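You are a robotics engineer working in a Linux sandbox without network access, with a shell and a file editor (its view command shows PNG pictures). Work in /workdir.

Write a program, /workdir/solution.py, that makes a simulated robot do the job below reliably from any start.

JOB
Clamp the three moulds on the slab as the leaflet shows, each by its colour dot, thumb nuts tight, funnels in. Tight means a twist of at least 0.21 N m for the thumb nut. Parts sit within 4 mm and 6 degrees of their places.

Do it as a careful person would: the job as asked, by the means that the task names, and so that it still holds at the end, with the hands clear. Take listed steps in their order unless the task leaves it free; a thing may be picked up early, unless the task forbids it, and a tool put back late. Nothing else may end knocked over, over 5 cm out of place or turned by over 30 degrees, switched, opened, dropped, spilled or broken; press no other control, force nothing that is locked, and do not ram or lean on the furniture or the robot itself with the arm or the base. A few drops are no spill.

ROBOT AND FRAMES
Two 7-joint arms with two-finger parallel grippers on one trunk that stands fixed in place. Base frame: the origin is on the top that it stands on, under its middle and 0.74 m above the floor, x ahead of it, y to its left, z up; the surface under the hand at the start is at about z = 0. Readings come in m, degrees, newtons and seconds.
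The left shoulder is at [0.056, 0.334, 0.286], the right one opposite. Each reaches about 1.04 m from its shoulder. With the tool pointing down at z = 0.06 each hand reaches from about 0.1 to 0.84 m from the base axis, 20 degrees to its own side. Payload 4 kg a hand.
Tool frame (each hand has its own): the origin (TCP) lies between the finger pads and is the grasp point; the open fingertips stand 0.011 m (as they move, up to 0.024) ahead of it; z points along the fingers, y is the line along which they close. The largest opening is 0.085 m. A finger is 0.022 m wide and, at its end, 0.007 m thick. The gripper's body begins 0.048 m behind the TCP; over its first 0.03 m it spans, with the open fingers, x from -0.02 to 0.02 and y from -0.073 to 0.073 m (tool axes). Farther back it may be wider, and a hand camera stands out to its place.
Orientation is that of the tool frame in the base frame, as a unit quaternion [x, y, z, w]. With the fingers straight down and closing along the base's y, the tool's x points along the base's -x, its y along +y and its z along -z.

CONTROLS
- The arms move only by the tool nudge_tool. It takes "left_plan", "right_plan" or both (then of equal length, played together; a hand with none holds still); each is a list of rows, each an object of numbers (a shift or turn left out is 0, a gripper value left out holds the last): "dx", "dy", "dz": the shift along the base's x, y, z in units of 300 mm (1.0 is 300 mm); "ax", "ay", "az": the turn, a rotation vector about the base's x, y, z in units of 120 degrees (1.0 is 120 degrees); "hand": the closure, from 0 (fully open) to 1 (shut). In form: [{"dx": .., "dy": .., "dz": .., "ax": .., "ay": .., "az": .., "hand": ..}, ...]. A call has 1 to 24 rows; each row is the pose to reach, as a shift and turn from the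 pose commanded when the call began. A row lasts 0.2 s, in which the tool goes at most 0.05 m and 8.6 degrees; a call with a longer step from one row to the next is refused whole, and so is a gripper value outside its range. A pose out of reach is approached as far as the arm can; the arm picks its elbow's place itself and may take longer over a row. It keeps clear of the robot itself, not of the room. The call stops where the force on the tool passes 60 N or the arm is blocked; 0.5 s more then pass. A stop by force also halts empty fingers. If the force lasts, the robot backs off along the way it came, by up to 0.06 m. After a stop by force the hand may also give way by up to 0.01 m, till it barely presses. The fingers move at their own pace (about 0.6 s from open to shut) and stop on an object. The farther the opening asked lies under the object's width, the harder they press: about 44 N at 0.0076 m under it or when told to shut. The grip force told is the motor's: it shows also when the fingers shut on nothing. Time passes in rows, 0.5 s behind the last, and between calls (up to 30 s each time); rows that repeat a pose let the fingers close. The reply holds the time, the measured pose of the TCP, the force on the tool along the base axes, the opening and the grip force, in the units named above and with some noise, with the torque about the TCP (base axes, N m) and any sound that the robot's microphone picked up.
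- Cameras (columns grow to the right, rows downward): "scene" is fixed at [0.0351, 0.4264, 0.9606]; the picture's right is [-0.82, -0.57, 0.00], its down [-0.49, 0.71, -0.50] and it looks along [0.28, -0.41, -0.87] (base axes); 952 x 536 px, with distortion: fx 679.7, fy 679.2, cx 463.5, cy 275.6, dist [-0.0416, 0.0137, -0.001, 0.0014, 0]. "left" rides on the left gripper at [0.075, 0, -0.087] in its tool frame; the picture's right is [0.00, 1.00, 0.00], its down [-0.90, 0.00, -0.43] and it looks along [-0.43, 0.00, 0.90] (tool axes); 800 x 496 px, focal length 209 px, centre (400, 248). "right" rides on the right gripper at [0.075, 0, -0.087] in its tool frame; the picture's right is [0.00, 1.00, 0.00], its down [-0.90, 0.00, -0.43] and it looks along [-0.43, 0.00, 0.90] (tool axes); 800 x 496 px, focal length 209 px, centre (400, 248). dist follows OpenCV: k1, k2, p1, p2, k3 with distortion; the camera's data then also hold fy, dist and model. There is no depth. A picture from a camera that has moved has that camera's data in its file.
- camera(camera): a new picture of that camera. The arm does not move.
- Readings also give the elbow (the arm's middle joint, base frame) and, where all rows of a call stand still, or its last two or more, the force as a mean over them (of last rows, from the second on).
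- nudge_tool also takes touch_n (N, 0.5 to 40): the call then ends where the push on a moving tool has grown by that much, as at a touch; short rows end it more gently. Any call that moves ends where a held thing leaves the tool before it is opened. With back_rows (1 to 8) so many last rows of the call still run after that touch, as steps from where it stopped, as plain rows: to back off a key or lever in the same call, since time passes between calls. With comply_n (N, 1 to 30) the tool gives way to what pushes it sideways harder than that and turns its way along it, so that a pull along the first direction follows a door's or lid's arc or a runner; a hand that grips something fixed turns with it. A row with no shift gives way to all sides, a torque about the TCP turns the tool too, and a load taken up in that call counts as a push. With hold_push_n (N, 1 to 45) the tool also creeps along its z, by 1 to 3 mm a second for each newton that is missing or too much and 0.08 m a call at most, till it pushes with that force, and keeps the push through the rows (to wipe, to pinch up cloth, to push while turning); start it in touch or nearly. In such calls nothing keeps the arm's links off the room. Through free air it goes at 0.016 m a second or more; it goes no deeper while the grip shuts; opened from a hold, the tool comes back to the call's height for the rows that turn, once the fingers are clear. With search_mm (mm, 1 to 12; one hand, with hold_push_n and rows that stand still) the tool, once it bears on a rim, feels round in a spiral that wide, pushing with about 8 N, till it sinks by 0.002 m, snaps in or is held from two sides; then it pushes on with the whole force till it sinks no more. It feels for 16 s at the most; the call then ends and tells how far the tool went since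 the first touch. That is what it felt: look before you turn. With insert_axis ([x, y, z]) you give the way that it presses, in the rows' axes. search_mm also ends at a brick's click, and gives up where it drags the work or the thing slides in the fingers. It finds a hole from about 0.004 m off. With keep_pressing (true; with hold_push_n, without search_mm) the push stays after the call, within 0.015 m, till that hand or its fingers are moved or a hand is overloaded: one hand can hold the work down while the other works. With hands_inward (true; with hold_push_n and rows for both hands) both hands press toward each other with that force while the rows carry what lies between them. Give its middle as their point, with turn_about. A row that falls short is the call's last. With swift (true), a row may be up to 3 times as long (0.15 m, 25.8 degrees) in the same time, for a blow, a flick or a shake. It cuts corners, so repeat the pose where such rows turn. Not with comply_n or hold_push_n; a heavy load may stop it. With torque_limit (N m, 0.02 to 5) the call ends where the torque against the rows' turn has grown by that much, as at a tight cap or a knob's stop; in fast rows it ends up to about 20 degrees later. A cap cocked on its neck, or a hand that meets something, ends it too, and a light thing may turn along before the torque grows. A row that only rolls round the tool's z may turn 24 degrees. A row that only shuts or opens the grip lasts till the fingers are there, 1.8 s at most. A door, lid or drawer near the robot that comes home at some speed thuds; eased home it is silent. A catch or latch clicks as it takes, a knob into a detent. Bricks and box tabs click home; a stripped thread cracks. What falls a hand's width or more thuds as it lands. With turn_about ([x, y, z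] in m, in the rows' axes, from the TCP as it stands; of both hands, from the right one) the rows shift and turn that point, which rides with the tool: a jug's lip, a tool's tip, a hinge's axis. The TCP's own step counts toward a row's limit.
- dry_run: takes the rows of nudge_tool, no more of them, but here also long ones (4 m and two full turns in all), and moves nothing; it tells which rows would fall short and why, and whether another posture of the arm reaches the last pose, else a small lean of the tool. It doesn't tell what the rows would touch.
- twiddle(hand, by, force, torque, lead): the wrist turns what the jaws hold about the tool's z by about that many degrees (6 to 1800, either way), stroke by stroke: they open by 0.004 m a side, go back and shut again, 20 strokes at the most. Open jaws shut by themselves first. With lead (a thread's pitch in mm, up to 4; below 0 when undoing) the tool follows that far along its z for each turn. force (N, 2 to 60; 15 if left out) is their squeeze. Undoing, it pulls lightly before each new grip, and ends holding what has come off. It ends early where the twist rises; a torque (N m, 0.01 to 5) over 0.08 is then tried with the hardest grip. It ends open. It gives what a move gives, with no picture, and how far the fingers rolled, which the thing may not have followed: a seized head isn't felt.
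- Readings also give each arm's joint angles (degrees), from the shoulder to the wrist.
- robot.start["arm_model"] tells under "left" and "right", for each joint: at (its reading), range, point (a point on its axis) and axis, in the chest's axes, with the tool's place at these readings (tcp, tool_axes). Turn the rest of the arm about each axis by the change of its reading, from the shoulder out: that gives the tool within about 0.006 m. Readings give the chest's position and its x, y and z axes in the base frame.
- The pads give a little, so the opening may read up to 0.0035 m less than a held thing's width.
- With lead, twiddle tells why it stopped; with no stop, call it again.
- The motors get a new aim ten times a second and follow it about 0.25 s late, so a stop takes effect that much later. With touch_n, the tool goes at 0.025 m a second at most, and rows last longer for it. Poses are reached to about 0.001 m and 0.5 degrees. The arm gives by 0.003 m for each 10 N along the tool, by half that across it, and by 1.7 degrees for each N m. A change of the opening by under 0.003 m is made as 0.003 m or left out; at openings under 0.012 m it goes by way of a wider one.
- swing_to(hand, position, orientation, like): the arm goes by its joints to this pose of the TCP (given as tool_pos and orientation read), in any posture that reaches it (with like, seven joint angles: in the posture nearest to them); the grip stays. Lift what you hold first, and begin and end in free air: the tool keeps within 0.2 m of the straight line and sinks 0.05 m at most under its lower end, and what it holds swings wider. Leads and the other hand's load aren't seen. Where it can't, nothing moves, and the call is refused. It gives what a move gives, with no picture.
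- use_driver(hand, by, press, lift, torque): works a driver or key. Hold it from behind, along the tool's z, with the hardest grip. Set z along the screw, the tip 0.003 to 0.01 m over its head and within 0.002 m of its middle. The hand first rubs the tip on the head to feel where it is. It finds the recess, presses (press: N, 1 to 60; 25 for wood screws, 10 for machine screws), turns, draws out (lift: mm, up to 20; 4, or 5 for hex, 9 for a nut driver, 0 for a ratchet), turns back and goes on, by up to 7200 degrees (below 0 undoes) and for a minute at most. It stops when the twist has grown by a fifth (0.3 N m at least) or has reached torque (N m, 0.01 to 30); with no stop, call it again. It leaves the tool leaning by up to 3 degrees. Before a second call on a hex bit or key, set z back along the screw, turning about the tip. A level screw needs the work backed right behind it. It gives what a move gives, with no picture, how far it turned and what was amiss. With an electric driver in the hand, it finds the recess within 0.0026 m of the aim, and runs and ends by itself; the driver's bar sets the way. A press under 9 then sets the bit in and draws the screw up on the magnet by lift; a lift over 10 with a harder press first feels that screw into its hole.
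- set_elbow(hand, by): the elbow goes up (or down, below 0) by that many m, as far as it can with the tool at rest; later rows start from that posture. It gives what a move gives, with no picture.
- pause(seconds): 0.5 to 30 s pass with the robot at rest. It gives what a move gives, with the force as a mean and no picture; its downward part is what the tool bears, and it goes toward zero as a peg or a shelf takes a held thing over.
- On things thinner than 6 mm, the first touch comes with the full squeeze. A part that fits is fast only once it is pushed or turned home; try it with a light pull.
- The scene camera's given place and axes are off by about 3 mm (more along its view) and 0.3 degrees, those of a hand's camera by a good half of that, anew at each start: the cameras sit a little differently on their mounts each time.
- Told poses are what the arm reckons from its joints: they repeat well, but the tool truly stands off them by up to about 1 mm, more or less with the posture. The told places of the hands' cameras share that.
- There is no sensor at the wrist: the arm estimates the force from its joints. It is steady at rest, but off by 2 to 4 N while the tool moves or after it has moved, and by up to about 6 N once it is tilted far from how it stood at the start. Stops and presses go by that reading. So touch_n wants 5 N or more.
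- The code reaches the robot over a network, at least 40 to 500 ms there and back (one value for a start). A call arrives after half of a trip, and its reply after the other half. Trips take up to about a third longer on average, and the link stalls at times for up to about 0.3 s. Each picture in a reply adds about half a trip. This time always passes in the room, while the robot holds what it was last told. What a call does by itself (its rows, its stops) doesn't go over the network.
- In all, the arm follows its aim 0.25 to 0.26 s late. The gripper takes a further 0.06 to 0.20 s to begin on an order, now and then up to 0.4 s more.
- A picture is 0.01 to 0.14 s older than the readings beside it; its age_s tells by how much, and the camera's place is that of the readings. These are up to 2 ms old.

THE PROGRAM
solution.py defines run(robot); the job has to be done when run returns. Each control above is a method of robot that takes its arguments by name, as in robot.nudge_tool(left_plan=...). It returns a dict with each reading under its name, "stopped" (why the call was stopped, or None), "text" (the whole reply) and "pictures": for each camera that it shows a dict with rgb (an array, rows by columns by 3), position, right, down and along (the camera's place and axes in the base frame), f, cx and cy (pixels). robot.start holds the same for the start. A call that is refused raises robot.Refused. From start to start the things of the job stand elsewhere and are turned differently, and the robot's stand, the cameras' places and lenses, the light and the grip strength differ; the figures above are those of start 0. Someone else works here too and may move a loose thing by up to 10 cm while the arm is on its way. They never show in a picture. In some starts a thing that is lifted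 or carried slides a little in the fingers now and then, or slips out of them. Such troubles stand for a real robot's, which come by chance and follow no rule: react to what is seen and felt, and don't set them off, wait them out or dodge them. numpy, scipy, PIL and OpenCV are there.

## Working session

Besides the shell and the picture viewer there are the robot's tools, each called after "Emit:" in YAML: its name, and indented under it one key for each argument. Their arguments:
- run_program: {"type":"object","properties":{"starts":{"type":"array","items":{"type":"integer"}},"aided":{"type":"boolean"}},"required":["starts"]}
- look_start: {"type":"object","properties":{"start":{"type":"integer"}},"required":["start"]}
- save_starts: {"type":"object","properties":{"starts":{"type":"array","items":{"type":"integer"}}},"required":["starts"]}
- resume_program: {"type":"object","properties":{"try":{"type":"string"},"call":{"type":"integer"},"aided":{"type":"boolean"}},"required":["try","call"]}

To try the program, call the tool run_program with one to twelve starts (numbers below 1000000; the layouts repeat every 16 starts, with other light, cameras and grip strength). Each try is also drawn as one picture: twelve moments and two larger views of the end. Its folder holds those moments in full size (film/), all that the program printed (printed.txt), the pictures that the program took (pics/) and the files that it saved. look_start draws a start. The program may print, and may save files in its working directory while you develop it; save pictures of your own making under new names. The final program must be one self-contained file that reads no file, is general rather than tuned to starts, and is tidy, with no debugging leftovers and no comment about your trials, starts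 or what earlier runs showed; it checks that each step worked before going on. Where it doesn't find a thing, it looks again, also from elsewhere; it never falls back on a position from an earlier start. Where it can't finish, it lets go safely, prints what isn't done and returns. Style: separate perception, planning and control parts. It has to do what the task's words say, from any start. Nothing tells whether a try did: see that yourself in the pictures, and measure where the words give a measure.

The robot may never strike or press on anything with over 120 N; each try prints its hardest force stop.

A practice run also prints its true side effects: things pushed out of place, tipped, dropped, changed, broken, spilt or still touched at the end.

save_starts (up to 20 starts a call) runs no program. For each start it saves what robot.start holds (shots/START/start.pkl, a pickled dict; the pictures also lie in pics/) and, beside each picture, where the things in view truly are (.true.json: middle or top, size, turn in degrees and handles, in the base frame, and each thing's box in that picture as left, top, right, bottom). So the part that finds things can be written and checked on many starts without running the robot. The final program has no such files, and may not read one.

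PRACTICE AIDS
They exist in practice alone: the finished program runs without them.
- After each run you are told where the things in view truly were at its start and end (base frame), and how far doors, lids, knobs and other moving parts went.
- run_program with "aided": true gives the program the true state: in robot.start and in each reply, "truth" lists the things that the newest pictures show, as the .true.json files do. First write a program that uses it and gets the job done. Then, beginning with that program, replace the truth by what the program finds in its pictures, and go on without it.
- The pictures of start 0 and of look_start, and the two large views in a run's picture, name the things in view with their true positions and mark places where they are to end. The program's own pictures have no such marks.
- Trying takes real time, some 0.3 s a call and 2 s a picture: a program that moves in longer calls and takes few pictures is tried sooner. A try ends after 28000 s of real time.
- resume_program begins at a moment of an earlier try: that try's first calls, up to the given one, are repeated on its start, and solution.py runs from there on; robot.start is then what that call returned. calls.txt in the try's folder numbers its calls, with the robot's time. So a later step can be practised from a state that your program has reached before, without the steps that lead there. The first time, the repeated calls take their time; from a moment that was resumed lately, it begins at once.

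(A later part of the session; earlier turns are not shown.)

```bash
cd /workdir; cat src/45_transfers.py src/40_planning.py
```

```text
@dataclass(eq=False)
class Grasp:
    tool: np.ndarray  # the tool's pose in the part's frame
    width: float
    cost: float


@dataclass
class Seat:
    """Where a part goes: poses on an anchor (or on the table), how deep it slides in and how high a rim surrounds it."""

    anchor: Thing | None
    places: list
    depth: float = 0.0
    rim: float = 0.0

    def pose(self, place):
        return self.anchor.pose @ place if self.anchor else place

    def distance(self, thing):
        return distance(thing.pose, self.pose(self.places[0]))

    def bears(self, thing):
        offset = (thing.pose - self.pose(self.places[0]))[:3, 3]
        return self.anchor is not None and np.linalg.norm(offset[:2]) < 0.005 and abs(offset[2]) < 0.015

    def filled_by(self, thing):
        """The pose in the seat that a part has got into by itself, or None."""
        return next((place for place in map(self.pose, self.places)
                     if np.linalg.norm(thing.corners - apply(place, thing.shape.corners), axis=1).max() < 0.0025), None)


@dataclass(eq=False)
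class Stance:
    """An arm's posture a straight way back from a pose of the tool, and the opening that fits there."""

    joints: np.ndarray
    tool: np.ndarray
    way: np.ndarray
    opening: float
    cost: float
    way_out: np.ndarray  # by which a part is taken from there
    joints_out: np.ndarray  # the posture at its end


@dataclass
class Transfer:
    side: str
    grasp: Grasp
    pick: Stance
    put: Stance
    seat: Seat
    place: np.ndarray
    cost: float


STEEPEST_HAND, STEEPEST_CLOSING = 65, 35
TIPPING_TILT = 58  # from which a bar that is set on its long edge falls flat
# For each kind: the height of the middle of what is gripped, and how far the fingertips stay above its foot.
GRIPS = {"frame": (RAIL / 2, 0.0025), "bar": (BAR / 2, 0.0025), "block": (BLOCK / 2, 0.0045),
         "cover": (COVER / 2, 0.0045), "nut": (0.011, 0.004), "funnel": (CUP, 0.003)}


def spin_of(kind, place):
    """The turn about its own axis that gives a round part a level y."""
    return turn(Z, np.degrees(np.arctan2(place[2, 1], place[2, 0])) * (kind in ROUND and tilt_of(place) > 1))


def closings_of(kind, start):
    """Where the fingers can close on a part: a pose between them whose y is their line, the width and a cost."""
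    (length, width, height), middle = SHAPES[kind].size, shift(z=GRIPS[kind][0])
    if kind in ROUND:
        places = turns_of(middle @ spin_of(kind, start), 24 if kind == "nut" else 12)
        return [(place, 0.030 if kind == "nut" else width, 2 * (kind == "nut" and index % 2)) for index, place in enumerate(places)]
    lines = [(middle, width, 0), (middle @ turn(X, 90), RAIL if kind == "frame" else height, 2)]
    if kind in SOFT:
        lines.append((middle @ turn(Z, 90), length, 1))
    else:
        lines += [(shift(y=side * width / 2) @ lines[1][0], lines[1][1], 4) for side in (-1, 1)]
        lines = [(shift(x) @ line, across, cost + abs(x) / 0.03) for line, across, cost in lines for x in np.linspace(-0.12, 0.12, 9)]
    for side in (-1, 1) if kind == "frame" else ():
        lines += [(shift(side * PITCH / 2, 0, RAIL / 2) @ turn(Z, 90), RIB, 4), (shift(side * STUD_X, 0, 0.031) @ turn(Z, 90), POST_WIDTH, 4)]
    return [(place, across, cost) for line, across, cost in lines for place in turns_of(line, 2)]


def leaves_room(kind, grasp):
    """Whether the hand, open a little, keeps clear of the rest of the part."""
    balls = hand_balls(grasp.width + 0.008)
    return min((solid.gap(apply(grasp.tool, balls[:, :3])) - balls[:, 3]).min() for solid in SHAPES[kind].solids) > 0.003


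def grasps_of(kind, start, end, rim=0.0):
    """The grasps that reach a part from above, with the fingertips over its foot, in both of two poses."""
    floor, ups = GRIPS[kind][1], np.array([start[2, :3], end[2, :3]])
    feet = (SHAPES[kind].corners @ ups.T).min(0) + [floor, max(floor, rim + 0.0025)]
    offsets = [(0 * Z, 0)] + [(0.012 * ups[0], 2)] * (kind in SOFT) + [(-0.006 * Z, 1.5), (-0.011 * Z, 3)] * (kind == "funnel")
    grasps = []
    for (line, width, cost), pitch in itertools.product(closings_of(kind, start), range(0, 360, 15)):
        middle, tool = line[:3, 3], pose(rotation=line[:3, :3]) @ DOWN @ turn(Y, pitch)
        slopes, leans = np.abs(ups @ tool[:3, 1]), np.array([angle(tool[:3, 2], -up) for up in ups])
        if leans.max() > STEEPEST_HAND or slopes.max() > np.sin(np.radians(STEEPEST_CLOSING)):
            continue
        levels = feet + np.abs(ups @ tool[:3, 0]) * FINGER_WIDTH / 2 + slopes * (width / 2 + 0.008)
        for offset, extra in offsets:
            tip = middle + offset + 0.009 * tool[:3, 2]
            for up, level in zip(ups, levels):
                tip = tip + max(level - tip @ up, 0) * up
            if -0.006 < (tip - middle) @ tool[:3, 2] < 0.012 and (ups @ tip > levels - 0.001).all():
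                place = pose(tip) @ tool @ shift(z=-finger_reach(width))
                grasps.append(Grasp(place, width, cost + extra + 4 * slopes.sum() + ((leans / 25) ** 1.5).sum()))
    return [grasp for grasp in grasps if kind != "frame" or leaves_room(kind, grasp)]


def rests_of(kind, start, turns):
    """The poses, so many quarter turns from upright, in which a part can be left on the table."""
    rests = [rest for rest in RESTS[kind][kind == "funnel":] if quarter_turns(rest) == turns]
    if kind == "bar" and quarter_turns(start) == 1:
        rests = [turn(X, side * TIPPING_TILT) @ turn(X, flip) for side in (-1, 1) for flip in (0, 180)]
    elif turns == 1 and kind != "frame":
        rests = [spun for rest in rests for spun in turns_of(rest @ spin_of(kind, start).T, 12 if kind in ROUND else 2)]
    return [resting(kind, rest) for rest in rests]


class Planner:
    """Chooses the arm, the grasp and the postures for moving one part; the idle arm is taken to be parked."""

    CARRY_HEIGHT = STUD_TOP + 0.025

    def __init__(self, bench, chains, parks, postures, thing):
        self.bench, self.thing, self.postures, self.known = bench, thing, postures, {}
        self.others = [other for other in bench.things if other is not thing]
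        self.spaces = {side: Space(chains[side], self.others, bench.clutter, chains[other], parks[other])
                       for side, other in itertools.permutations(chains)}
        self.obstacles = solids_of(self.others) + TRUNK + [chain.column for chain in chains.values()] + [bench.clutter]

    def recall(self, key, work_out):
            self.known[key] = work_out()

    def ways(self, place, tool, taking):
        """The ways back from a grasp: straight up, less far up, and along the hand if the part lies free."""
        foot = apply(place, self.thing.shape.corners)[:, 2].min()
        upward, backward = [max(self.CARRY_HEIGHT - foot, 0.06) * Z, 0.045 * Z], [-0.08 * tool[:3, 2]]
        if self.thing.kind == "frame" and quarter_turns(place):
            return backward
        if not taking or (foot > 0.005 and tilt_of(place) < 10):
            return upward
        return backward + upward if abs(tool[2, 1]) > 0.15 else upward + backward

    def stances(self, side, place, grasp, taking):
        """The stances for taking the part from a place or for leaving it there, the best first."""
        key = (side, taking, grasp.width, *np.round(place @ grasp.tool, 4).flat)
        return self.recall(key, lambda: self.find_stances(self.spaces[side], place, grasp, taking))

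    def find_stances(self, space, place, grasp, taking):
        """Stances with the widest opening and the plainest ways that fit; a long part may be drawn out sideways."""
        tool, load = place @ grasp.tool, load_balls(self.thing.kind, inverse(grasp.tool)) if taking else None
        ways = [(way, way) for way in self.ways(place, tool, taking)]
        ways += [(ways[0][0], way_out) for way_out in circle(0.05, 8) + 0.05 * Z] * (taking and self.thing.kind in LONG)
        for tighter, gap in enumerate((0.018, 0.011, 0.006) if taking else (0.008, 0.005)):
            balls = hand_balls(grasp.width + gap)
            for rank, (way, way_out) in enumerate(ways if len(space.stances(tool, balls)[0]) else ()):
                ends, costs = space.stances(tool, balls, way_out, load)
                starts = space.stances(tool, balls, way)[0] if len(ends) and way is not way_out else ends
                if len(starts):
                    costs += (rank if way is way_out else 4) + 0.7 * tighter
                    return [Stance(starts[np.abs(starts - ends[i]).max(1).argmin()], tool, way, grasp.width + gap, costs[i], way_out, ends[i])
                            for i in np.argsort(costs)[:3]]
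        return []

    def holds(self, start, seat):
        """Pairs of side and grasp for going from a pose to a seat; what goes on the studs is held square or by its sides."""
        grasps = grasps_of(self.thing.kind, start, seat.pose(seat.places[0]), seat.rim)
        if self.thing.kind == "nut" and seat.anchor:
            grasps = [grasp for grasp in grasps if angle(grasp.tool[:3, 2], -Z) < 1]
        if self.thing.kind in LONG and seat.anchor:
            grasps = [grasp for grasp in grasps if abs(grasp.tool[1, 1]) > 0.9 and abs(grasp.tool[0, 3]) < 0.08]
        holds = [(side, replace(grasp, cost=grasp.cost + 3 * self.troubles(side, grasp))) for grasp in grasps for side in self.spaces]
        return sorted(holds, key=lambda hold: hold[1].cost)

    def troubles(self, side, grasp):
        """How often a hold like this one has gone wrong."""
        return sum(side == other and np.linalg.norm(difference(grasp.tool, tool)[1]) < 35 for other, tool in self.thing.shunned)

    def transfers(self, start, seat, holds, slack=0.0):
        """Transfers from a pose to a seat with some of these holds, the cheapest first."""
        found = []
        for side, grasp in holds:
            if grasp.cost + 0.5 > min([transfer.cost for transfer in found], default=np.inf) + slack:
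                continue
            for pick, place in itertools.product(self.stances(side, start, grasp, True), seat.places):
                for put in self.stances(side, seat.pose(place), grasp, False):
                    travel = np.abs(pick.joints - self.postures[side]).max() / 5 + np.abs(put.joints - pick.joints).max() / 3
                    found.append(Transfer(side, grasp, pick, put, seat, place, grasp.cost + pick.cost + put.cost + travel))
        return sorted(found, key=lambda transfer: transfer.cost)

    def can_come(self, side, pick):
        """Whether the empty hand has a route to a stance."""
        return self.recall(pick, lambda: bool(self.spaces[side].route(self.postures[side], pick.joints, hand_balls(pick.opening))))

    def routable(self, transfers):
        """The first transfer for which there are routes to the part and on to its seat."""
        for transfer in transfers[:20]:
            side, pick, grasp = transfer.side, transfer.pick, transfer.grasp
            loaded = np.vstack([hand_balls(grasp.width), load_balls(self.thing.kind, inverse(grasp.tool))])
            if self.can_come(side, pick) and self.spaces[side].route(pick.joints_out, transfer.put.joints, loaded):
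                return transfer
        return None

    def direct(self, seat):
        holds = self.holds(self.thing.pose, seat)
        return (self.routable(self.transfers(self.thing.pose, seat, holds)[::2])
                or self.routable(self.transfers(self.thing.pose, seat, holds, 4)[::7]))

    def relay(self, seat):
        """A transfer to a free spot on the table, turning the part towards upright if it can, from where it can go on."""
        kind, start, turns = self.thing.kind, self.thing.pose, quarter_turns(self.thing.pose)
        for count in (turns - 1, max(turns, kind == "funnel")):
            options = [(takes, rest) for rest in rests_of(kind, start, count) if (takes := self.takes(Seat(None, [rest])))]
            for takes, rest in sorted(options, key=lambda option: option[0][0][1].cost)[:2]:
                stopovers = self.stopovers(takes, rest, seat)
                for _ in range(3):
                    for first, second in sorted(itertools.islice(stopovers, 8), key=lambda pair: pair[0][0].cost + pair[1][0].cost):
                        if (transfer := self.routable(first[:2])) and self.routable(second[:6:2]):
                            return transfer
        return None

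    def stopovers(self, takes, rest, seat):
        """For each free spot that will do, the transfers to it and those on from it."""
        will_tip = self.thing.kind == "bar" and tilt_of(rest) > 1
        for spot in self.free_spots(rest, self.thing.pose):
            if first := self.transfers(self.thing.pose, Seat(None, [spot]), takes):
                if second := first if will_tip else self.onward(spot, seat):
                    yield first, second

    def set_down(self, side, grasp):
        """A stance from which the part, held with a grasp, can be left on bare table; None if there is none."""
        kind, space = self.thing.kind, self.spaces[side]
        loaded = np.vstack([hand_balls(grasp.width), load_balls(kind, inverse(grasp.tool))])
        spins = turns_of(spin_of(kind, inverse(grasp.tool)).T, 2 if kind in LONG else 4)
        rests = [resting(kind, rest @ spin) for rest in RESTS[kind] for spin in (spins if quarter_turns(rest) == 1 else spins[:1])]
        for spot in self.free_spots(min(rests, key=lambda rest: (rest @ grasp.tool)[2, 2]), self.thing.pose):
            for stance in self.stances(side, spot, grasp, False)[:1]:
                if space.route(self.postures[side], stance.joints, loaded):
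                    return stance
        return None

    def takes(self, seat):
        """The best few holds with which the part can be taken where it lies."""
        holds = ((side, grasp) for side, grasp in self.holds(self.thing.pose, seat)
                 if any(self.can_come(side, pick) for pick in self.stances(side, self.thing.pose, grasp, True)[:1]))
        return list(itertools.islice(holds, 8))

    def onward(self, spot, seat):
        """The next transfers from a spot on the table: to the seat, or else a quarter turn nearer to upright."""
        kind = self.thing.kind
        turned = (Seat(None, list(itertools.islice(self.free_spots(rest, spot), 24 if kind in LONG else 8)))
                  for rest in rests_of(kind, spot, quarter_turns(spot) - 1))
        seats = (option for option in itertools.chain([seat], turned) if option.places)
        return next(filter(None, (self.transfers(spot, option, self.holds(spot, option)[:16]) for option in seats)), [])

    def is_free(self, place):
        """Whether the part would lie on bare table in this pose, well clear of everything."""
        points, clutter = apply(place, self.thing.shape.edges[::2, :3]), self.bench.clutter
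        return (all(obstacle.gap(points).min() > 0.025 for obstacle in self.obstacles)
                and clutter.is_over_table(1.3 * points - 0.3 * points.mean(0)))
< truncated lines 268-271 >
...     """Points on the table; those in the open, at a handy reach and near both ends of the part's way come first."""
        spots, slab = grid(((0.15, 0.66), (-0.55, 0.56)), 0.04).reshape(-1, 3), self.bench.one("slab")
        room = np.min([obstacle.gap(spots + 0.01 * Z) for obstacle in self.obstacles], 0)
        reach = np.min([np.abs(np.linalg.norm((spots - space.chain.shoulder)[:, :2], axis=1) - 0.4) for space in self.spaces.values()], 0)
        costs = (np.linalg.norm(spots - self.thing.middle, axis=1) + np.linalg.norm(spots - slab.middle, axis=1)
                 + 2 * reach - 5 * np.minimum(room, 0.1))
        return spots[np.argsort(costs)]

    def free_spots(self, rest, start):
        """Poses for the part on bare table, first where it starts from."""
        chosen, yaws = [], 16 if self.thing.kind in LONG else 8
        for spot in [replace(self.thing, pose=start).middle * [1, 1, 0], *self.spots]:
            if len(chosen) < 12 and all(np.linalg.norm(spot - other) > 0.07 for other in chosen):
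                places = turns_of(pose(spot), yaws) @ rest
                places = self.recall(places[0].round(4).tobytes(), lambda: list(filter(self.is_free, places)))
                chosen += [spot] * bool(places)
                yield from places


# ============================================================================
# Planning: kinematics, clearance, routes and the choice of grasps
# ============================================================================

SWIVELS = np.array([0, 15, -15, 30, -30, 50, -50, 70, -70])


class Chain:
    """One arm's kinematics; joint angles are in radians, one posture to a row."""

    def __init__(self, model, chest):
        self.reference, self.limits = np.radians(model["at"]), np.radians(model["range"])
        self.points, self.axes = np.array(model["point"]) + chest, unit(model["axis"])
        self.cross = np.array([np.cross(np.eye(3), axis) for axis in self.axes])
        self.tool = pose(np.array(model["tcp"]) + chest, Rotation.from_matrix(np.array(model["tool_axes"]).T).as_matrix())
        points, axes, tool = (value[0] for value in self.forward(np.zeros((1, 7))))
        self.signs, self.upright_tool = np.sign([axes[i, 2 - i % 2] for i in range(7)]), tool[:3, :3]
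        self.shoulder = np.r_[points[0, :2], points[1, 2]]
        self.upper, self.fore, self.hand = np.diff([points[1, 2], points[3, 2], points[5, 2], tool[2, 3]])
        self.column = Solid.rod(self.shoulder * [1, 1, 0], self.shoulder, 0.05)

    def forward(self, joints):
        """Each joint's point and axis, and the tool's pose."""
        change, link = joints - self.reference, np.tile(np.eye(4), (len(joints), 1, 1))
        points, axes = np.empty((2, len(joints), 7, 3))
        for i, cross in enumerate(self.cross):
            rotation = link[:, :3, :3]
            points[:, i], axes[:, i] = rotation @ self.points[i] + link[:, :3, 3], rotation @ self.axes[i]
            sine, cosine = np.sin(change[:, i, None, None]), np.cos(change[:, i, None, None])
            rotation[:] = rotation @ (np.eye(3) + sine * cross + (1 - cosine) * (cross @ cross))
            link[:, :3, 3] = points[:, i] - rotation @ self.points[i]
        return points, axes, link @ self.tool

    def tool_at(self, joints):
        return self.forward(joints[None])[2][0]

    def follow(self, joints, target, rounds=3):
        """The postures after the least joint motion to a pose, and whether each is valid there."""
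        for _ in range(rounds):
            points, axes, tool = self.forward(joints)
            rotation = Rotation.from_matrix(target[:3, :3] @ tool[:, :3, :3].transpose(0, 2, 1)).as_rotvec()
            error = np.hstack([target[:3, 3] - tool[:, :3, 3], rotation])
            rates = np.concatenate([np.cross(axes, tool[:, None, :3, 3] - points), axes], 2)
            normal = rates.transpose(0, 2, 1) @ rates + 1e-5 * np.eye(6)
            joints = joints + (rates @ np.linalg.solve(normal, error[..., None]))[..., 0]
        return joints, (np.abs(error).max(1) < 0.002) & (self.leeway(joints) > 2)

    def leeway(self, joints):
        """Degrees from the nearest joint limit or from the straight wrist and elbow."""
        to_limit = np.minimum(joints - self.limits[:, 0], self.limits[:, 1] - joints).min(-1)
        return np.degrees(np.minimum(to_limit, np.minimum(np.abs(joints[..., 5]) - 0.1, joints[..., 3] - 0.25)))

    def postures(self, target):
        """Postures that reach a pose, from elbow up to elbow well aside, with their swivels."""
        wrist = target[:3, 3] - self.hand * target[:3, 2] - self.shoulder
        reach = np.linalg.norm(wrist)
        if not 0.235 < reach < self.upper + self.fore - 0.004:
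            return np.zeros((0, 7)), np.zeros(0)
        cosine = (self.upper ** 2 + reach ** 2 - self.fore ** 2) / (2 * self.upper * reach)
        aside, swivel = unit(np.cross(Z, wrist)), np.radians(SWIVELS)[:, None]
        outward = np.cos(swivel) * np.cross(wrist / reach, aside) + np.sin(swivel) * aside
        upper = cosine * wrist / reach + np.sqrt(1 - cosine ** 2) * outward
        fore = unit(wrist - self.upper * upper)
        hinge = unit(np.cross(upper, fore))
        shoulder = euler_zyz(np.stack([np.cross(hinge, upper), hinge, upper], 2))
        leaning_back = np.abs(shoulder[:, 2]) > 2.2
        shoulder[leaning_back] = shoulder[leaning_back] * [1, -1, 1] - np.pi * np.sign(shoulder[leaning_back]) * [1, 0, 1]
        hand = euler_zyz(np.stack([np.cross(hinge, fore), hinge, fore], 1) @ target[:3, :3] @ self.upright_tool.T)
        joints = np.column_stack([shoulder, np.arccos((upper * fore).sum(1)), hand]) * self.signs
        joints, valid = self.follow(joints, target, 5)
        return joints[valid], SWIVELS[valid]

    def blockers(self, joints):
        """Generous solids about the column, the upper arm, the forearm and the hand."""
        points, _, tool = (value[0] for value in self.forward(joints[None]))
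        return [Solid.rod(self.shoulder * [1, 1, 0], self.shoulder + 0.06 * Z, 0.056), Solid.rod(points[1], points[3], 0.065),
                Solid.rod(points[3], points[5], 0.06), Solid.rod(points[5], apply(tool, 0.03 * Z), 0.1)]

    def balls(self, joints, tool_balls):
        """Centres and radii of balls that cover the arm, then of those that ride on the tool."""
        points, axes, tool = self.forward(joints)
        centres = [points[:, i] + reach * axes[:, i] for i in (1, 3, 5) for reach in (-0.025, 0.025)]
        centres += [points[:, i] + share * (points[:, i + 2] - points[:, i]) for i, count in ((1, 8), (3, 7))
                    for share in np.arange(1, count) / count]
        radii = [0.056] * 4 + [0.046] * 2 + [0.053] * 7 + [0.047] * 6
        riding = tool_balls[:, :3] @ tool[:, :3, :3].transpose(0, 2, 1) + tool[:, None, :3, 3]
        return np.concatenate([np.stack(centres, 1), riding], 1), np.r_[radii, tool_balls[:, 3]]


ARM_BALLS = 19
SHOULDER_BALLS = [0, 1, 6]  # the arm's balls that hardly move
FAR_BALLS = np.r_[4:6, 16:ARM_BALLS]  # the arm's balls that can meet its own column


def euler_zyz(rotations):
    return np.column_stack([np.arctan2(rotations[:, 1, 2], rotations[:, 0, 2]),
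                            np.arccos(np.clip(rotations[:, 2, 2], -1, 1)),
                            np.arctan2(rotations[:, 2, 1], -rotations[:, 2, 0])])


def load_balls(kind, in_tool):
    """Small balls along the edges of a held part, in the tool frame."""
    points = SHAPES[kind].edges[::4, :3]
    return np.column_stack([apply(in_tool, points), np.full(len(points), 0.001)])


class Space:
    """What one arm has to keep clear of."""

    def __init__(self, chain, things, clutter, other_chain, other_joints):
        self.chain, self.clutter = chain, clutter
        self.solids = [solid for thing in things for solid in thing.solids()]
        self.centres = np.array([solid.place[:3, 3] for solid in self.solids]).reshape(-1, 3)
        self.extents = np.array([np.linalg.norm(solid.half) for solid in self.solids])
        self.body = TRUNK + [other_chain.column]
        centres, radii = other_chain.balls(other_joints[None], hand_balls(FULL_OPENING))
        self.other = np.column_stack([centres[0], radii])[radii > 0.012]

    def room(self, joints, tool_balls):
        """For each posture, the least free distance; the arm and the robot's body count with margins."""
        centres, radii = self.chain.balls(joints, tool_balls)
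        padded = radii + np.where(np.arange(len(radii)) < ARM_BALLS, 0.012, np.where(radii > 0.02, 0.005, 0))
        gaps = np.minimum(centres[..., 2], self.clutter.gap(centres) if self.clutter else 1)
        gaps[:, SHOULDER_BALLS] = 1
        gaps = np.minimum(gaps, np.minimum(centres[..., 0] + 0.35, 0.92 - np.abs(centres[..., 1])))
        low = (centres[..., 2] - padded).min(0) < 0.32
        if low.any() and self.solids:
            points = centres[:, low]
            outside = np.maximum(points.min((0, 1)) - self.centres, self.centres - points.max((0, 1))).max(1)
            for index in np.flatnonzero(outside < self.extents + 0.1):
                gaps[:, low] = np.minimum(gaps[:, low], self.solids[index].gap(points))
        body = np.min([solid.gap(centres) for solid in self.body], 0)
        far = np.r_[FAR_BALLS, ARM_BALLS:len(radii)]
        body[:, far] = np.minimum(body[:, far], self.chain.column.gap(centres[:, far]))
        big = radii > 0.012
        apart = np.linalg.norm(centres[:, big, None] - self.other[:, :3], axis=3) - self.other[:, 3]
        body[:, big] = np.minimum(body[:, big], apart.min(2) - 0.02)
        return np.minimum(gaps - padded, body - radii - np.where(big, 0.008, 0.006)).min(1)

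    def glide(self, joints, start, end, tool_balls):
        """The postures after a straight move of the tool, and the room on the way (-1 if it fails)."""
        offset, rotation = difference(start, end)
        steps = int(max(np.linalg.norm(offset) / 0.015, np.linalg.norm(rotation) / 5)) + 1
        way, valid = [joints], np.ones(len(joints), bool)
        for step in range(1, steps + 1):
            joints, reached = self.chain.follow(joints, between(start, end, step / steps))
            way.append(joints)
            valid &= reached
        room = self.room(np.concatenate(way), tool_balls).reshape(steps + 1, -1).min(0)
        return joints, np.where(valid, room, -1.0)

    def can_swing(self, start, end, tool_balls, margin):
        """Whether the joints can go straight from one posture to another."""
        steps = int(np.abs((end - start) * [1, 1, 1, 1, 0.6, 0.6, 0.4]).max() / 0.035) + 3
        way = np.linspace(start, end, steps)
        tools = self.chain.forward(way)[2]
        if (tools[:, 2, 2] > max(tools[0, 2, 2], tools[-1, 2, 2], -0.8) + 0.15).any():
            return False
        needed = np.minimum(margin, self.room(way[[0, -1]], tool_balls) - 0.003)
        eased = np.array([np.linalg.norm(tools[:, :3, 3] - tools[i, :3, 3], axis=1) for i in (0, -1)])
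        needed = np.minimum(margin, (needed[:, None] + 0.25 * eased).min(0))
        return all((self.room(way[i::4], tool_balls) > needed[i::4]).all() for i in range(min(4, steps)))

    def route(self, start, end, tool_balls):
        """Postures to swing through, ending with the given one, or None; a roomy route is tried first."""
        if self.can_swing(start, end, tool_balls, 0.022):
            return [end]
        stops = self.raised([start, (start + end) / 2, end])
        if route := self.connect(start, end, stops, tool_balls, 0.022):
            return route
        scatter = np.random.default_rng(0).normal(0, 0.12, (60, 7)) * np.linspace(0.5, 3, 60)[:, None]
        extra = np.vstack([start + scatter[::2], end + scatter[1::2]])
        extra = extra[(self.chain.leeway(extra) > 5) & (self.chain.forward(extra)[2][:, 2, 2] < -0.5)]
        return self.connect(start, end, stops + list(extra), tool_balls, 0.007)

    def connect(self, start, end, stops, tool_balls, margin):
        """The shortest chain of free swings by way of some stops."""
        nodes = [start] + [stop for stop in stops if self.room(stop[None], tool_balls)[0] > margin] + [end]
        lengths, links = np.abs(np.array(nodes)[:, None] - np.array(nodes)).max(2) + 0.25, {}
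        for _ in range(200):
            before = shortest_path(lengths, directed=False, indices=0, return_predecessors=True)[1]
            path = [len(nodes) - 1]
            while before[path[0]] >= 0:
                path.insert(0, before[path[0]])
            if len(path) == 1:
                return None
            for pair in zip(path, path[1:]):
                if pair not in links:
                    links[pair] = self.can_swing(nodes[pair[0]], nodes[pair[1]], tool_balls, margin)
                if not links[pair]:
                    lengths[pair] = lengths[pair[::-1]] = 0
                    break
            else:
                return [nodes[index] for index in path[1:]]
        return None

    def raised(self, postures):
        """Possible stops on a route: above the given postures, and drawn to a handy reach."""
        stops = []
        for joints in postures:
            tool = self.chain.tool_at(joints)
            outward = (tool[:3, 3] - self.chain.shoulder) * [1, 1, 0]
            for rise, reach in itertools.product((0.04, 0.1, 0.2, 0.32), (None, 0.3, 0.48)):
                target = shift(z=rise) @ tool
                if reach is not None:
                    target = inverse(along(-tool[:3, 2])) @ pose(rotation=tool[:3, :3])
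                    target[:3, 3] = tool[:3, 3] + unit(outward) * reach - outward + rise * Z
                moved = joints[None]
                for share in (0.25, 0.5, 0.75, 1):
                    moved, valid = self.chain.follow(moved, between(tool, target, share))
                if valid[0]:
                    stops.append(moved[0])
        return stops

    def stances(self, target, tool_balls, way=np.zeros(3), load=None):
        """The postures, a way back from a pose, from which the tool can go straight to it, with their costs."""
        joints, swivels = self.chain.postures(target)
        if len(joints):
            valid = self.room(joints, tool_balls) > 0
            joints, swivels = joints[valid], swivels[valid]
        if not len(joints):
            return joints, np.zeros(0)
        back, room = self.glide(joints, target, pose(way) @ target, tool_balls)
        for share in () if load is None else (0.5, 0.75, 1):
            room = np.minimum(room, self.room(joints + share * (back - joints), load))
        spare = np.minimum(self.room(joints + 0.25 * (back - joints), tool_balls), self.room(back, tool_balls))
        leeway = np.minimum(self.chain.leeway(joints), self.chain.leeway(back))
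        costs = np.abs(swivels) / 60 + np.maximum(0, 15 - leeway) / 6 + np.maximum(0, 0.012 - spare) / 0.006
        return back[room > 0], costs[room > 0]
```

```bash
cd /workdir; cat src/60_skills.py
```

```text
# ============================================================================
# Control: getting about and looking round
# ============================================================================

SURVEY_HEIGHT = 0.33
SURVEY_SPOTS = ((0.28, 0.12), (0.56, 0.13), (0.53, 0.48), (0.27, 0.6))  # for the left hand; it parks at the last
OTHER_SPOTS = ((0.36, 0.04), (0.66, 0.05), (0.68, 0.32), (0.38, 0.36), (0.27, 0.6))
WIDE_LOOKS, CLOSE_LOOKS = ((0.17, 0.04), (0.17, 0.12), (0.27, 0.04)), ((0.11, 0.07), (0.17, 0.1), (0.17, 0), (0.27, 0))
SURE_MERIT = 1.1


class Scout:
    """Moves the arms through free air and keeps the bench up to date with their cameras."""

    def __init__(self, robot):
        link = Link(robot)
        self.arms = {side: Arm(link, side) for side in ("left", "right")}
        self.arms["left"].other, self.arms["right"].other = self.arms["right"], self.arms["left"]
        self.bench, self.parks, self.surveys = Bench(), {}, 0
        self.working, self.held, self.in_hand = self.arms["left"], None, None

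    def space(self, arm):
        things = [thing for thing in self.bench.things if thing is not self.held]
        return Space(arm.chain, things, self.bench.clutter, arm.other.chain, arm.other.joints)

    def travel(self, arm, joints):
        """Bring the arm, with what it holds, to a posture: straight if that ends near it, else by swings."""
        space, target, balls = self.space(arm), arm.chain.tool_at(joints), hand_balls(arm.opening)
        if self.held:
            balls = np.vstack([balls, load_balls(self.held.kind, self.in_hand)])
        end, room = space.glide(arm.joints[None], arm.pose, target, balls)
        needed = min(0.02, space.room(np.array([arm.joints, joints]), balls).min() - 0.002)
        if room[0] > max(needed, 0) and np.abs(end[0] - joints).max() < 0.15:
            arm.move(target)
            return
        route = space.route(arm.joints, joints, balls)
        if route is None:
            raise Trouble(f"the {arm.side} arm has no free way")
        for stop in route:
            arm.swing(stop)

    def visit(self, arm, *targets):
        """Go to the handiest of some poses and open the empty hand there; returns whether one could be reached."""
        space, balls, options = self.space(arm), hand_balls(FULL_OPENING), []
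        for target in targets:
            joints, costs = space.stances(target, balls)
            options += zip(costs + np.abs(joints - arm.joints).max(1, initial=0) / 3, joints)
        for _, joints in sorted(options, key=lambda option: option[0])[:9:3]:
            try:
                self.travel(arm, joints)
                arm.set_opening(FULL_OPENING)
                return True
            except Moved:
                self.withdraw(arm)
                break
            except Trouble as trouble:
                LOG("visit", trouble)
                continue
        return False

    def withdraw(self, arm):
        """Back the hand away from the parts, straight up if there is room for that."""
        rise, space = min(0.15 - arm.pose[2, 3], 0.1), self.space(arm)
        ways = [share * rise * way for share in (1, 0.4) for way in (Z, -arm.pose[:3, 2])] if rise > 0.01 else []
        for way in ways:
            end, valid = arm.chain.follow(arm.joints[None], pose(way) @ arm.pose, 8)
            if valid[0] and space.room(np.linspace(arm.joints, end[0], 5)[2:], hand_balls(arm.opening)).min() > -0.003:
                arm.creep(arm.pose[:3, 3] + way, 0.005, 15)
                return

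    def park(self, arm):
        if arm.side in self.parks and np.abs(arm.joints - self.parks[arm.side]).max() > 0.2:
            self.travel(arm, self.parks[arm.side])

    def take_arm(self, side):
        """The arm, with its camera calibrated and the other arm out of its way."""
        arm = self.arms[side]
        self.park(arm.other)
        self.working = arm
        if arm.mount_error is None and self.bench.one("slab"):
            self.calibrate(arm)
        return arm

    def calibrate(self, arm):
        """Find how the hand's camera sits by looking at the slab with the hand turned three ways."""
        slab, space, balls = self.bench.one("slab"), self.space(arm), hand_balls(arm.opening)
        outward, plans = unit((slab.middle - arm.chain.shoulder) * [1, 1, 0]), []
        for height, reach in itertools.product((0.14, 0.2, 0.27), (0, 0.08, -0.08, 0.16)):
            for place in turns_of(pose(slab.pose[:3, 3] + reach * outward + height * Z) @ turn(Z, yaw_of(slab.pose)), 8):
                joints, costs = space.stances(place @ DOWN, balls)
                for sense in (1, -1) if len(joints) else ():
                    room = space.glide(joints, place @ DOWN, place @ turn(Z, sense * 170) @ DOWN, balls)[1]
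                    plans += [(cost + np.abs(start - arm.joints).max() / 3, start, sense)
                              for start, cost, free in zip(joints, costs, room) if free > 0.02]
            if plans:
                break
        else:
            arm.mount_error = np.eye(4)
            return
        _, start, sense = min(plans, key=lambda plan: plan[0])
        self.travel(arm, start)
        views = [arm.look()]
        for _ in range(2):
            arm.move(pose(arm.pose[:3, 3]) @ turn(Z, sense * 85) @ pose(rotation=arm.pose[:3, :3]))
            views.append(arm.look())
        result = estimate_mount(views, slab, self.bench.near(slab.middle, 0.3, slab))
        LOG("mount", arm.side, result and P6(result[0]), result and P6(result[1]))
        if result is None and self.surveys < 2:
            raise Moved("the slab is not where it was")
        arm.mount_error = result[0] if result else np.eye(4)
        self.bench.move_slab(result[1] if result else slab.pose)

    def survey(self):
        """Views of the whole table from both hands, which end parked; every second survey is from other places."""
        views, spots = [], OTHER_SPOTS if self.surveys % 2 else SURVEY_SPOTS
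        for arm in self.arms.values() if not self.surveys else ():
            arm.move(shift(z=max(SURVEY_HEIGHT - arm.pose[2, 3], 0)) @ arm.pose)
        self.surveys += 1
        for arm in sorted(self.arms.values(), key=lambda arm: abs(arm.pose[1, 3])):
            sign = 1 if arm.side == "left" else -1
            for x, y in spots:
                if self.visit(arm, shift(x, sign * y, SURVEY_HEIGHT) @ turn(Z, sign * 90) @ DOWN):
                    views.append(arm.look())
            self.parks.setdefault(arm.side, arm.joints)
            self.park(arm)
        return views

    def take_stock(self):
        """Survey the table and bring the bench up to date; returns the views."""
        views = self.survey()
        self.bench.recheck(views)
        self.bench.find_missing(views)
        self.bench.map_clutter(views)
        LOG("stock: missing", self.bench.missing(), self.bench.dots)
        return views

    def look_round(self, point, looks, bearings=(0, 120, 240)):
        """Views of a point from several sides; looks are pairs of the hand's height and its distance, the best first."""
        views, fixed = [], self.working
        for arm in sorted(self.arms.values(), key=lambda arm: np.linalg.norm(arm.chain.shoulder - point) - 0.15 * (arm is fixed)):
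            self.take_arm(arm.side)
            for bearing in sorted(bearings, key=lambda bearing: (bearing - yaw_of(arm.pose @ DOWN) + 60) % 360):
                for height, back in looks:
                    place = shift(*point[:2], max(height, point[2] + 0.08))
                    if self.visit(arm, *(place @ turn(Z, bearing + aside) @ shift(x=-back) @ DOWN for aside in (0, 30, -30))):
                        views.append(arm.look())
                        break
            if len(views) >= min(len(bearings), 2):
                break
        return views

    def search(self, kind, colour):
        """Look for a missing part about where it was last seen, and failing that all over the table."""
        point = self.bench.last_seen.pop((kind, colour), None)
        if (kind, colour) not in self.bench.missing():
            return
        if point is not None and kind in GRIPS:
            if self.follow_up(self.look_round(point, WIDE_LOOKS), area_about(point, 0.32), kind, colour):
                return
        views = self.take_stock()
        if (kind, colour) in self.bench.missing() and kind in GRIPS:
            self.follow_up(views, WORK_AREA, kind, colour)

    def follow_up(self, views, area, kind, colour):
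        """Take a close look at whatever may be the part in these views; returns whether it was found."""
        guesses = FallenFinder(views, area, self.bench.things, kind, colour).guesses() if views else []
        LOG("guesses", [(round(m, 2), t.middle.round(3), round(tilt_of(t.pose))) for m, t in guesses])
        for _, guess in [guess for guess in guesses if self.bench.clutter.is_over_table(guess[1].middle[None])][:3]:
            facing = np.degrees(np.arctan2(guess.pose[1, 2], guess.pose[0, 2]))
            close = self.look_round(guess.middle, CLOSE_LOOKS, facing + np.array([0, 120, 240]))
            area = area_about(guess.middle, 0.07 + SHAPES[kind].size[0] / 2)
            for merit, thing in FallenFinder(close, area, self.bench.things, kind, colour).guesses(guess.pose)[:1] if close else ():
                LOG("close look", thing.name, round(merit, 2), thing.middle.round(3), round(tilt_of(thing.pose)))
                for view in close: DRAW(view, self.bench.things + [thing], "search")
                if merit > SURE_MERIT:
                    self.bench.add(thing)
                    return True
        return False


# ============================================================================
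# Control: taking parts and seating them
# ============================================================================

NUT_TORQUE = 0.32
SEATED = 0.0035


class Fitter(Scout):
    """Carries out transfers, and makes good what goes wrong in them."""

    transfer = None

    def planner(self, thing):
        chains, postures = ({side: getattr(arm, name) for side, arm in self.arms.items()} for name in ("chain", "joints"))
        return Planner(self.bench, chains, self.parks, postures, thing)

    def plan(self, things, seat):
        """One of the things and a transfer for it: to the seat if there is one, else to a stop on the way."""
        for way, planner in itertools.product((Planner.direct, Planner.relay), map(self.planner, things)):
            if transfer := way(planner, seat):
                return planner.thing, transfer
        raise Trouble(f"there is no way to move the {things[0].name}")

    def carry_out(self, thing, transfer):
        LOG("=== transfer", thing.name, transfer.side, round(transfer.cost, 1), transfer.seat.anchor is not None, "lean %.0f %.0f" % (angle(transfer.pick.tool[:3, 2], -Z), angle(transfer.put.tool[:3, 2], -Z)))
        arm, self.transfer = self.take_arm(transfer.side), transfer
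        thing.shunned += ((transfer.side, transfer.grasp.tool),)
        to_screw = thing.kind == "nut" and transfer.seat.anchor
        self.reach(arm, thing)
        if to_screw and transfer.seat.bears(thing):
            self.tighten(arm, thing)
        else:
            self.lift(arm, thing)
            self.travel(arm, transfer.put.joints)
            (self.screw_on if to_screw else self.put)(arm)
        arm.set_opening(transfer.put.opening)
        thing.pose, self.held = transfer.seat.pose(transfer.place), None
        arm.nudge(transfer.put.way, step=0.02)
        if transfer.seat.anchor and transfer.seat.anchor.kind != "holder":
            self.check_seated(thing, arm.look())
        elif not self.bench.check_loose(arm.look(), thing, True):
            self.bench.lose(thing)
        thing.shunned = ()

    def reach(self, arm, thing):
        """Bring the open fingers round a part."""
        stance, grasp = self.transfer.pick, self.transfer.grasp
        back = pose(0.04 * unit(stance.way))
        arm.set_opening(stance.opening)
        self.travel(arm, stance.joints)
        for _ in range(2):
            view = arm.look()
            shown = self.bench.review(view, thing)
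            DRAW(view, self.bench.things, "pick")
            goal = self.keeping_spin(thing, thing.pose, stance.tool @ inverse(grasp.tool)) @ grasp.tool
            offset, rotation = difference(stance.tool, goal)
            LOG("pick", thing.name, shown, D(offset, rotation))
            if not shown or np.linalg.norm(offset) > 0.012 or np.linalg.norm(rotation) > 12:
                raise Trouble(f"the {thing.name} is not where it was")
            arm.move(back @ goal)
        arm.align(back @ goal)
        if arm.creep(goal[:3, 3] + 0.003 * unit(stance.way), 0.004) or arm.creep(goal[:3, 3], 0.0015):
            raise Trouble(f"the fingers met something at the {thing.name}")
        arm.align(goal, 0.0005)

    def lift(self, arm, thing):
        """Grip the part between the fingers and take it from its place."""
        stance, grasp, goal = self.transfer.pick, self.transfer.grasp, arm.pose
        arm.set_opening(0.0)
        LOG("gripped", arm.opening, grasp.width, arm.reading("gripper_force"), arm.reading("contact_force"))
        if not self.grips(arm, thing):
            arm.set_opening(stance.opening)
            self.bench.lose(thing)
            raise Trouble(f"the {thing.name} did not come between the fingers")
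        self.held, self.in_hand = thing, inverse(grasp.tool)
        if arm.creep(goal[:3, 3] + 0.012 * unit(stance.way), 0.004, 15):
            arm.creep(goal[:3, 3], 0.002)
            arm.set_opening(stance.opening)
            self.held = None
            raise Trouble(f"the {thing.name} is stuck")
        arm.move(pose(stance.way_out) @ goal, 0.02, 0.02)
        self.check_hold(arm, arm.look())

    def grips(self, arm, thing):
        """Whether the fingers stand as far apart as they should with the part between them."""
        least, most = {"nut": (-0.003, 0.0025), "funnel": (-0.003, 0.001)}.get(thing.kind, (-0.005, 0.002))
        return least < arm.opening - self.transfer.grasp.width < most

    @staticmethod
    def keeping_spin(thing, place, former):
        """A round part's new pose, with no more turn about its axis than it had in a former one."""
        if thing.kind not in ROUND:
            return place
        hinge = np.cross(former[:3, 2], place[:3, 2]) + 1e-12
        return pose(place[:3, 3]) @ turn(hinge, angle(former[:3, 2], place[:3, 2])) @ pose(rotation=former[:3, :3])

    def check_hold(self, arm, view):
        """Make sure that the part is in the fingers and measure how it sits there; returns how well its outline fits."""
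        thing, grasp = self.held, self.transfer.grasp
        if not self.grips(arm, thing):
            raise Trouble(f"the {thing.name} is not in the fingers")
        thing.pose, solids = view.tool @ self.in_hand, self.bench.near(view.tool[:3, 3], 0.1, thing)
        pressed = replace(thing)
        if thing.kind in SOFT:
            pressed.pressed = thing.shape.squeezed(np.abs(grasp.tool[:3, 1]).argmax(), arm.opening - 0.0005)
        fits = [fit_outline([view], pressed, solids, spread_of(2, 0.7, 2, 0.5, 2, 0.5), view.tool @ shift(z=0.015))]
        if fits[0].agreement < CLOSE_AGREEMENT:
            slid = spread_of(5, 0.7, 5, 0.5, 8, 12 if thing.kind == "nut" else 0.5)
            fits.append(fit_outline([view], pressed, solids, slid, view.tool @ shift(z=0.015)))
        fit = fits[-1] if fits[-1].agreement > fits[0].agreement + 0.1 else fits[0]
        LOG("in hand", P6(shift(z=-0.015) @ inverse(view.tool) @ fit.pose @ grasp.tool @ shift(z=0.015)), "agr %.2f" % fit.agreement, fit.points, len(fits), (fit.errors * [1e3, 1e3, 1e3, 57, 57, 57]).round(2))
        if fit.agreement > 0.4:
            thing.pose, self.in_hand = fit.pose, inverse(view.tool) @ fit.pose
        return fit.agreement

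    def aim(self, arm):
        """The pose of the tool that puts the part in its seat, from a fresh view of both."""
        view, thing, seat = arm.look(), self.held, self.transfer.seat
        if self.check_hold(arm, view) < GOOD_AGREEMENT and thing.kind == "funnel":
            raise Trouble("the funnel is askew in the fingers")
        base = self.bench.sight(view, seat.anchor) if seat.anchor else np.eye(4)
        DRAW(view, self.bench.things, "aim")
        if base is None:
            raise Moved(f"the {seat.anchor.name} is not where it was")
        goal = self.keeping_spin(thing, base @ self.transfer.place, thing.pose) @ inverse(self.in_hand)
        if angle(goal[:3, 2], self.transfer.put.tool[:3, 2]) > 15:
            raise Trouble(f"the {thing.name} has turned in the fingers")
        return goal

    def line_up(self, arm, height):
        """Bring the held part to a height above its seat; returns the tool's pose for the seat itself."""
        for _ in range(4):
            goal = self.aim(arm)
            above = shift(z=height) @ goal
            offset, rotation = difference(arm.pose, above)
            LOG("line up", D(offset, rotation))
            if np.linalg.norm(offset[:2]) > 0.004 or np.linalg.norm(rotation) > 2:
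                arm.move(shift(z=max(-offset[2], 0)) @ above)
            if np.linalg.norm(offset) < 0.003 and np.linalg.norm(rotation) < 1.5:
                break
            if offset[2] < -0.003 and arm.creep(above[:3, 3], 0.005, 12):
                raise Trouble(f"the {self.held.name} met something on its way down")
            arm.move(above, 0.015)
        arm.align(above)
        return goal

    def slide_in(self, arm, goal):
        """Lower the part into its seat, feeling round where it catches; returns whether it got to the bottom."""
        bottom, depth = goal[2, 3], self.transfer.seat.depth
        slack = 0.006 if not depth else 0.003 if depth > PIN else 0.002
        for attempt in range(4):
            for height, step in ((depth - 0.005, 0.001), (0.003, 0.002), (-0.002, 0.001)):
                if max(bottom + height, bottom - 0.002) < arm.pose[2, 3] and arm.lower(bottom + max(height, -0.002), step):
                    break
            LOG("lowered", D(*difference(goal, arm.pose)), arm.reading("contact_force"))
            may_tilt = depth and self.held.kind in LONG and not attempt  # with one end caught on its stud
            if arm.pose[2, 3] - bottom < (0.0008 if may_tilt else slack):
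                return True
            sank = depth and arm.feel_in()
            LOG("felt", D(*difference(goal, arm.pose)), arm.reading("contact_force"), sank)
            if not sank or arm.pose[2, 3] - bottom < 0.001:
                return arm.pose[2, 3] - bottom < slack
        return False

    def put(self, arm):
        clear = self.transfer.seat.depth + 0.005
        for _ in range(3):
            goal = self.line_up(arm, clear)
            if self.slide_in(arm, goal):
                return
            DRAW(arm.look(), self.bench.things, "stuck")
            arm.creep(np.r_[arm.pose[:2, 3], goal[2, 3] + clear + 0.003], 0.004, 20)
        raise Trouble(f"the {self.held.name} does not go in")

    def screw_on(self, arm):
        """Set the nut on its stud and turn it down until it is tight."""
        nut, depth = self.held, self.transfer.seat.depth
        for _ in range(4):
            bottom = self.line_up(arm, depth + 0.004)[2, 3]
            arm.lower(bottom - 0.002, 0.001)
            LOG("nut touch", round(1e3 * (arm.pose[2, 3] - bottom), 1), arm.reading("contact_force"))
            is_on = arm.pose[2, 3] < bottom + depth - 0.0012 or arm.feel_in()
            to_seat = difference(arm.pose, self.aim(arm))[0]
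            LOG("nut check", is_on, (1e3 * to_seat).round(1))
            is_on = is_on and np.linalg.norm(to_seat[:2]) < 0.0025 and -to_seat[2] < depth - 0.0006
            if not is_on and arm.creep(arm.pose[:3, 3] + 0.007 * Z, 0.001, 7):  # the thread holds it after all
                is_on = arm.lower(bottom - 0.002, 0.001)
            if is_on:
                height = self.transfer.seat.pose(self.transfer.place)[2, 3] + THREAD
                nut.pose, self.held = shift(*(arm.pose @ self.in_hand)[:2, 3], height), None
                self.tighten(arm, nut)
                return
        raise Trouble("the nut does not find its stud")

    def tighten(self, arm, nut):
        """Turn a nut down its stud in bouts, between which the open fingers are set square round it again."""
        grasp, bottom = self.transfer.grasp, self.transfer.seat.pose(self.transfer.place)[2, 3]
        for bout in range(8):
            is_tight, sunk = arm.twiddle(1800 if bout else 30, NUT_TORQUE)
            if arm.opening < grasp.width - 0.005:
                self.bench.lose(nut)
                raise Trouble("the nut has come off its stud")
            if is_tight and bout:
                return
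            nut.pose[2, 3] = max(nut.pose[2, 3] - sunk, bottom)
            arm.set_opening(max(arm.opening, grasp.width + 0.008))
            square = pose(nut.pose[:3, 3] + grasp.tool[2, 3] * Z) @ turn(Z, yaw_of(arm.pose @ DOWN)) @ DOWN
            LOG("square", D(*difference(arm.pose, square)))
            arm.nudge(*difference(arm.pose, square), 0.002, touch_n=8)
        raise Trouble("the nut does not come tight")

    def check_seated(self, thing, view):
        """Make sure that a part sits in its place on the slab, with more looks from elsewhere if in doubt."""
        thing.fitted = True
        results = [self.bench.misfit(view, thing)]
        DRAW(view, self.bench.things, "after")
        if results[0][0] is None or results[0][0] > SEATED:
            for other in self.look_round(thing.middle, CLOSE_LOOKS, yaw_of(view.tool @ DOWN) + np.array([90, 200])):
                results.append(self.bench.misfit(other, thing))
                DRAW(other, self.bench.things, "after")
        results = sorted((result for result in results if result[0] is not None), key=lambda result: result[0])
        results = results or [(np.inf, thing.pose)]
        if results[(len(results) - 1) // 2][0] > SEATED:
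            thing.fitted, thing.pose = False, results[0][1]
            if results[0][0] == np.inf:
                self.bench.lose(thing)
            raise Trouble(f"the {thing.name} does not sit in its place")

    def check_funnels(self):
        """A last look at the funnels, the only parts that nothing holds down."""
        for view in self.look_round(self.bench.one("bar").middle, CLOSE_LOOKS, yaw_of(self.bench.one("bar").pose) + np.array([90])):
            for funnel in self.bench.all("funnel"):
                self.check_seated(funnel, view)

    def recover(self):
        """After a trouble: set down a part that is still held, give up one that is not, and draw the hand away."""
        arm, thing = self.working, self.held
        arm.settle()
        if thing:
            with suppress(Trouble):
                self.set_down(arm)
            LOG("DROPPED", thing.name, P6(arm.pose), arm.opening)
            thing.pose, self.held = arm.pose @ self.in_hand, None
            self.bench.lose(thing)
        self.withdraw(arm)

    def set_down(self, arm):
        """Leave what the hand still holds on bare table, or failing that on whatever is under it."""
        if arm.opening > 0.004:
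            self.withdraw(arm)
            stance = self.planner(self.held).set_down(arm.side, Grasp(inverse(self.in_hand), arm.opening + 0.001, 0))
            if stance:
                with suppress(Trouble):
                    self.travel(arm, stance.joints)
                arm.settle()
        if arm.opening > 0.004:
            ground = arm.pose[2, 3] - apply(arm.pose @ self.in_hand, self.held.shape.corners)[:, 2].min()
            if not arm.lower(ground + 0.008, 0.003):
                arm.lower(ground - 0.01, 0.001)
            arm.set_opening(arm.opening + 0.012)
```

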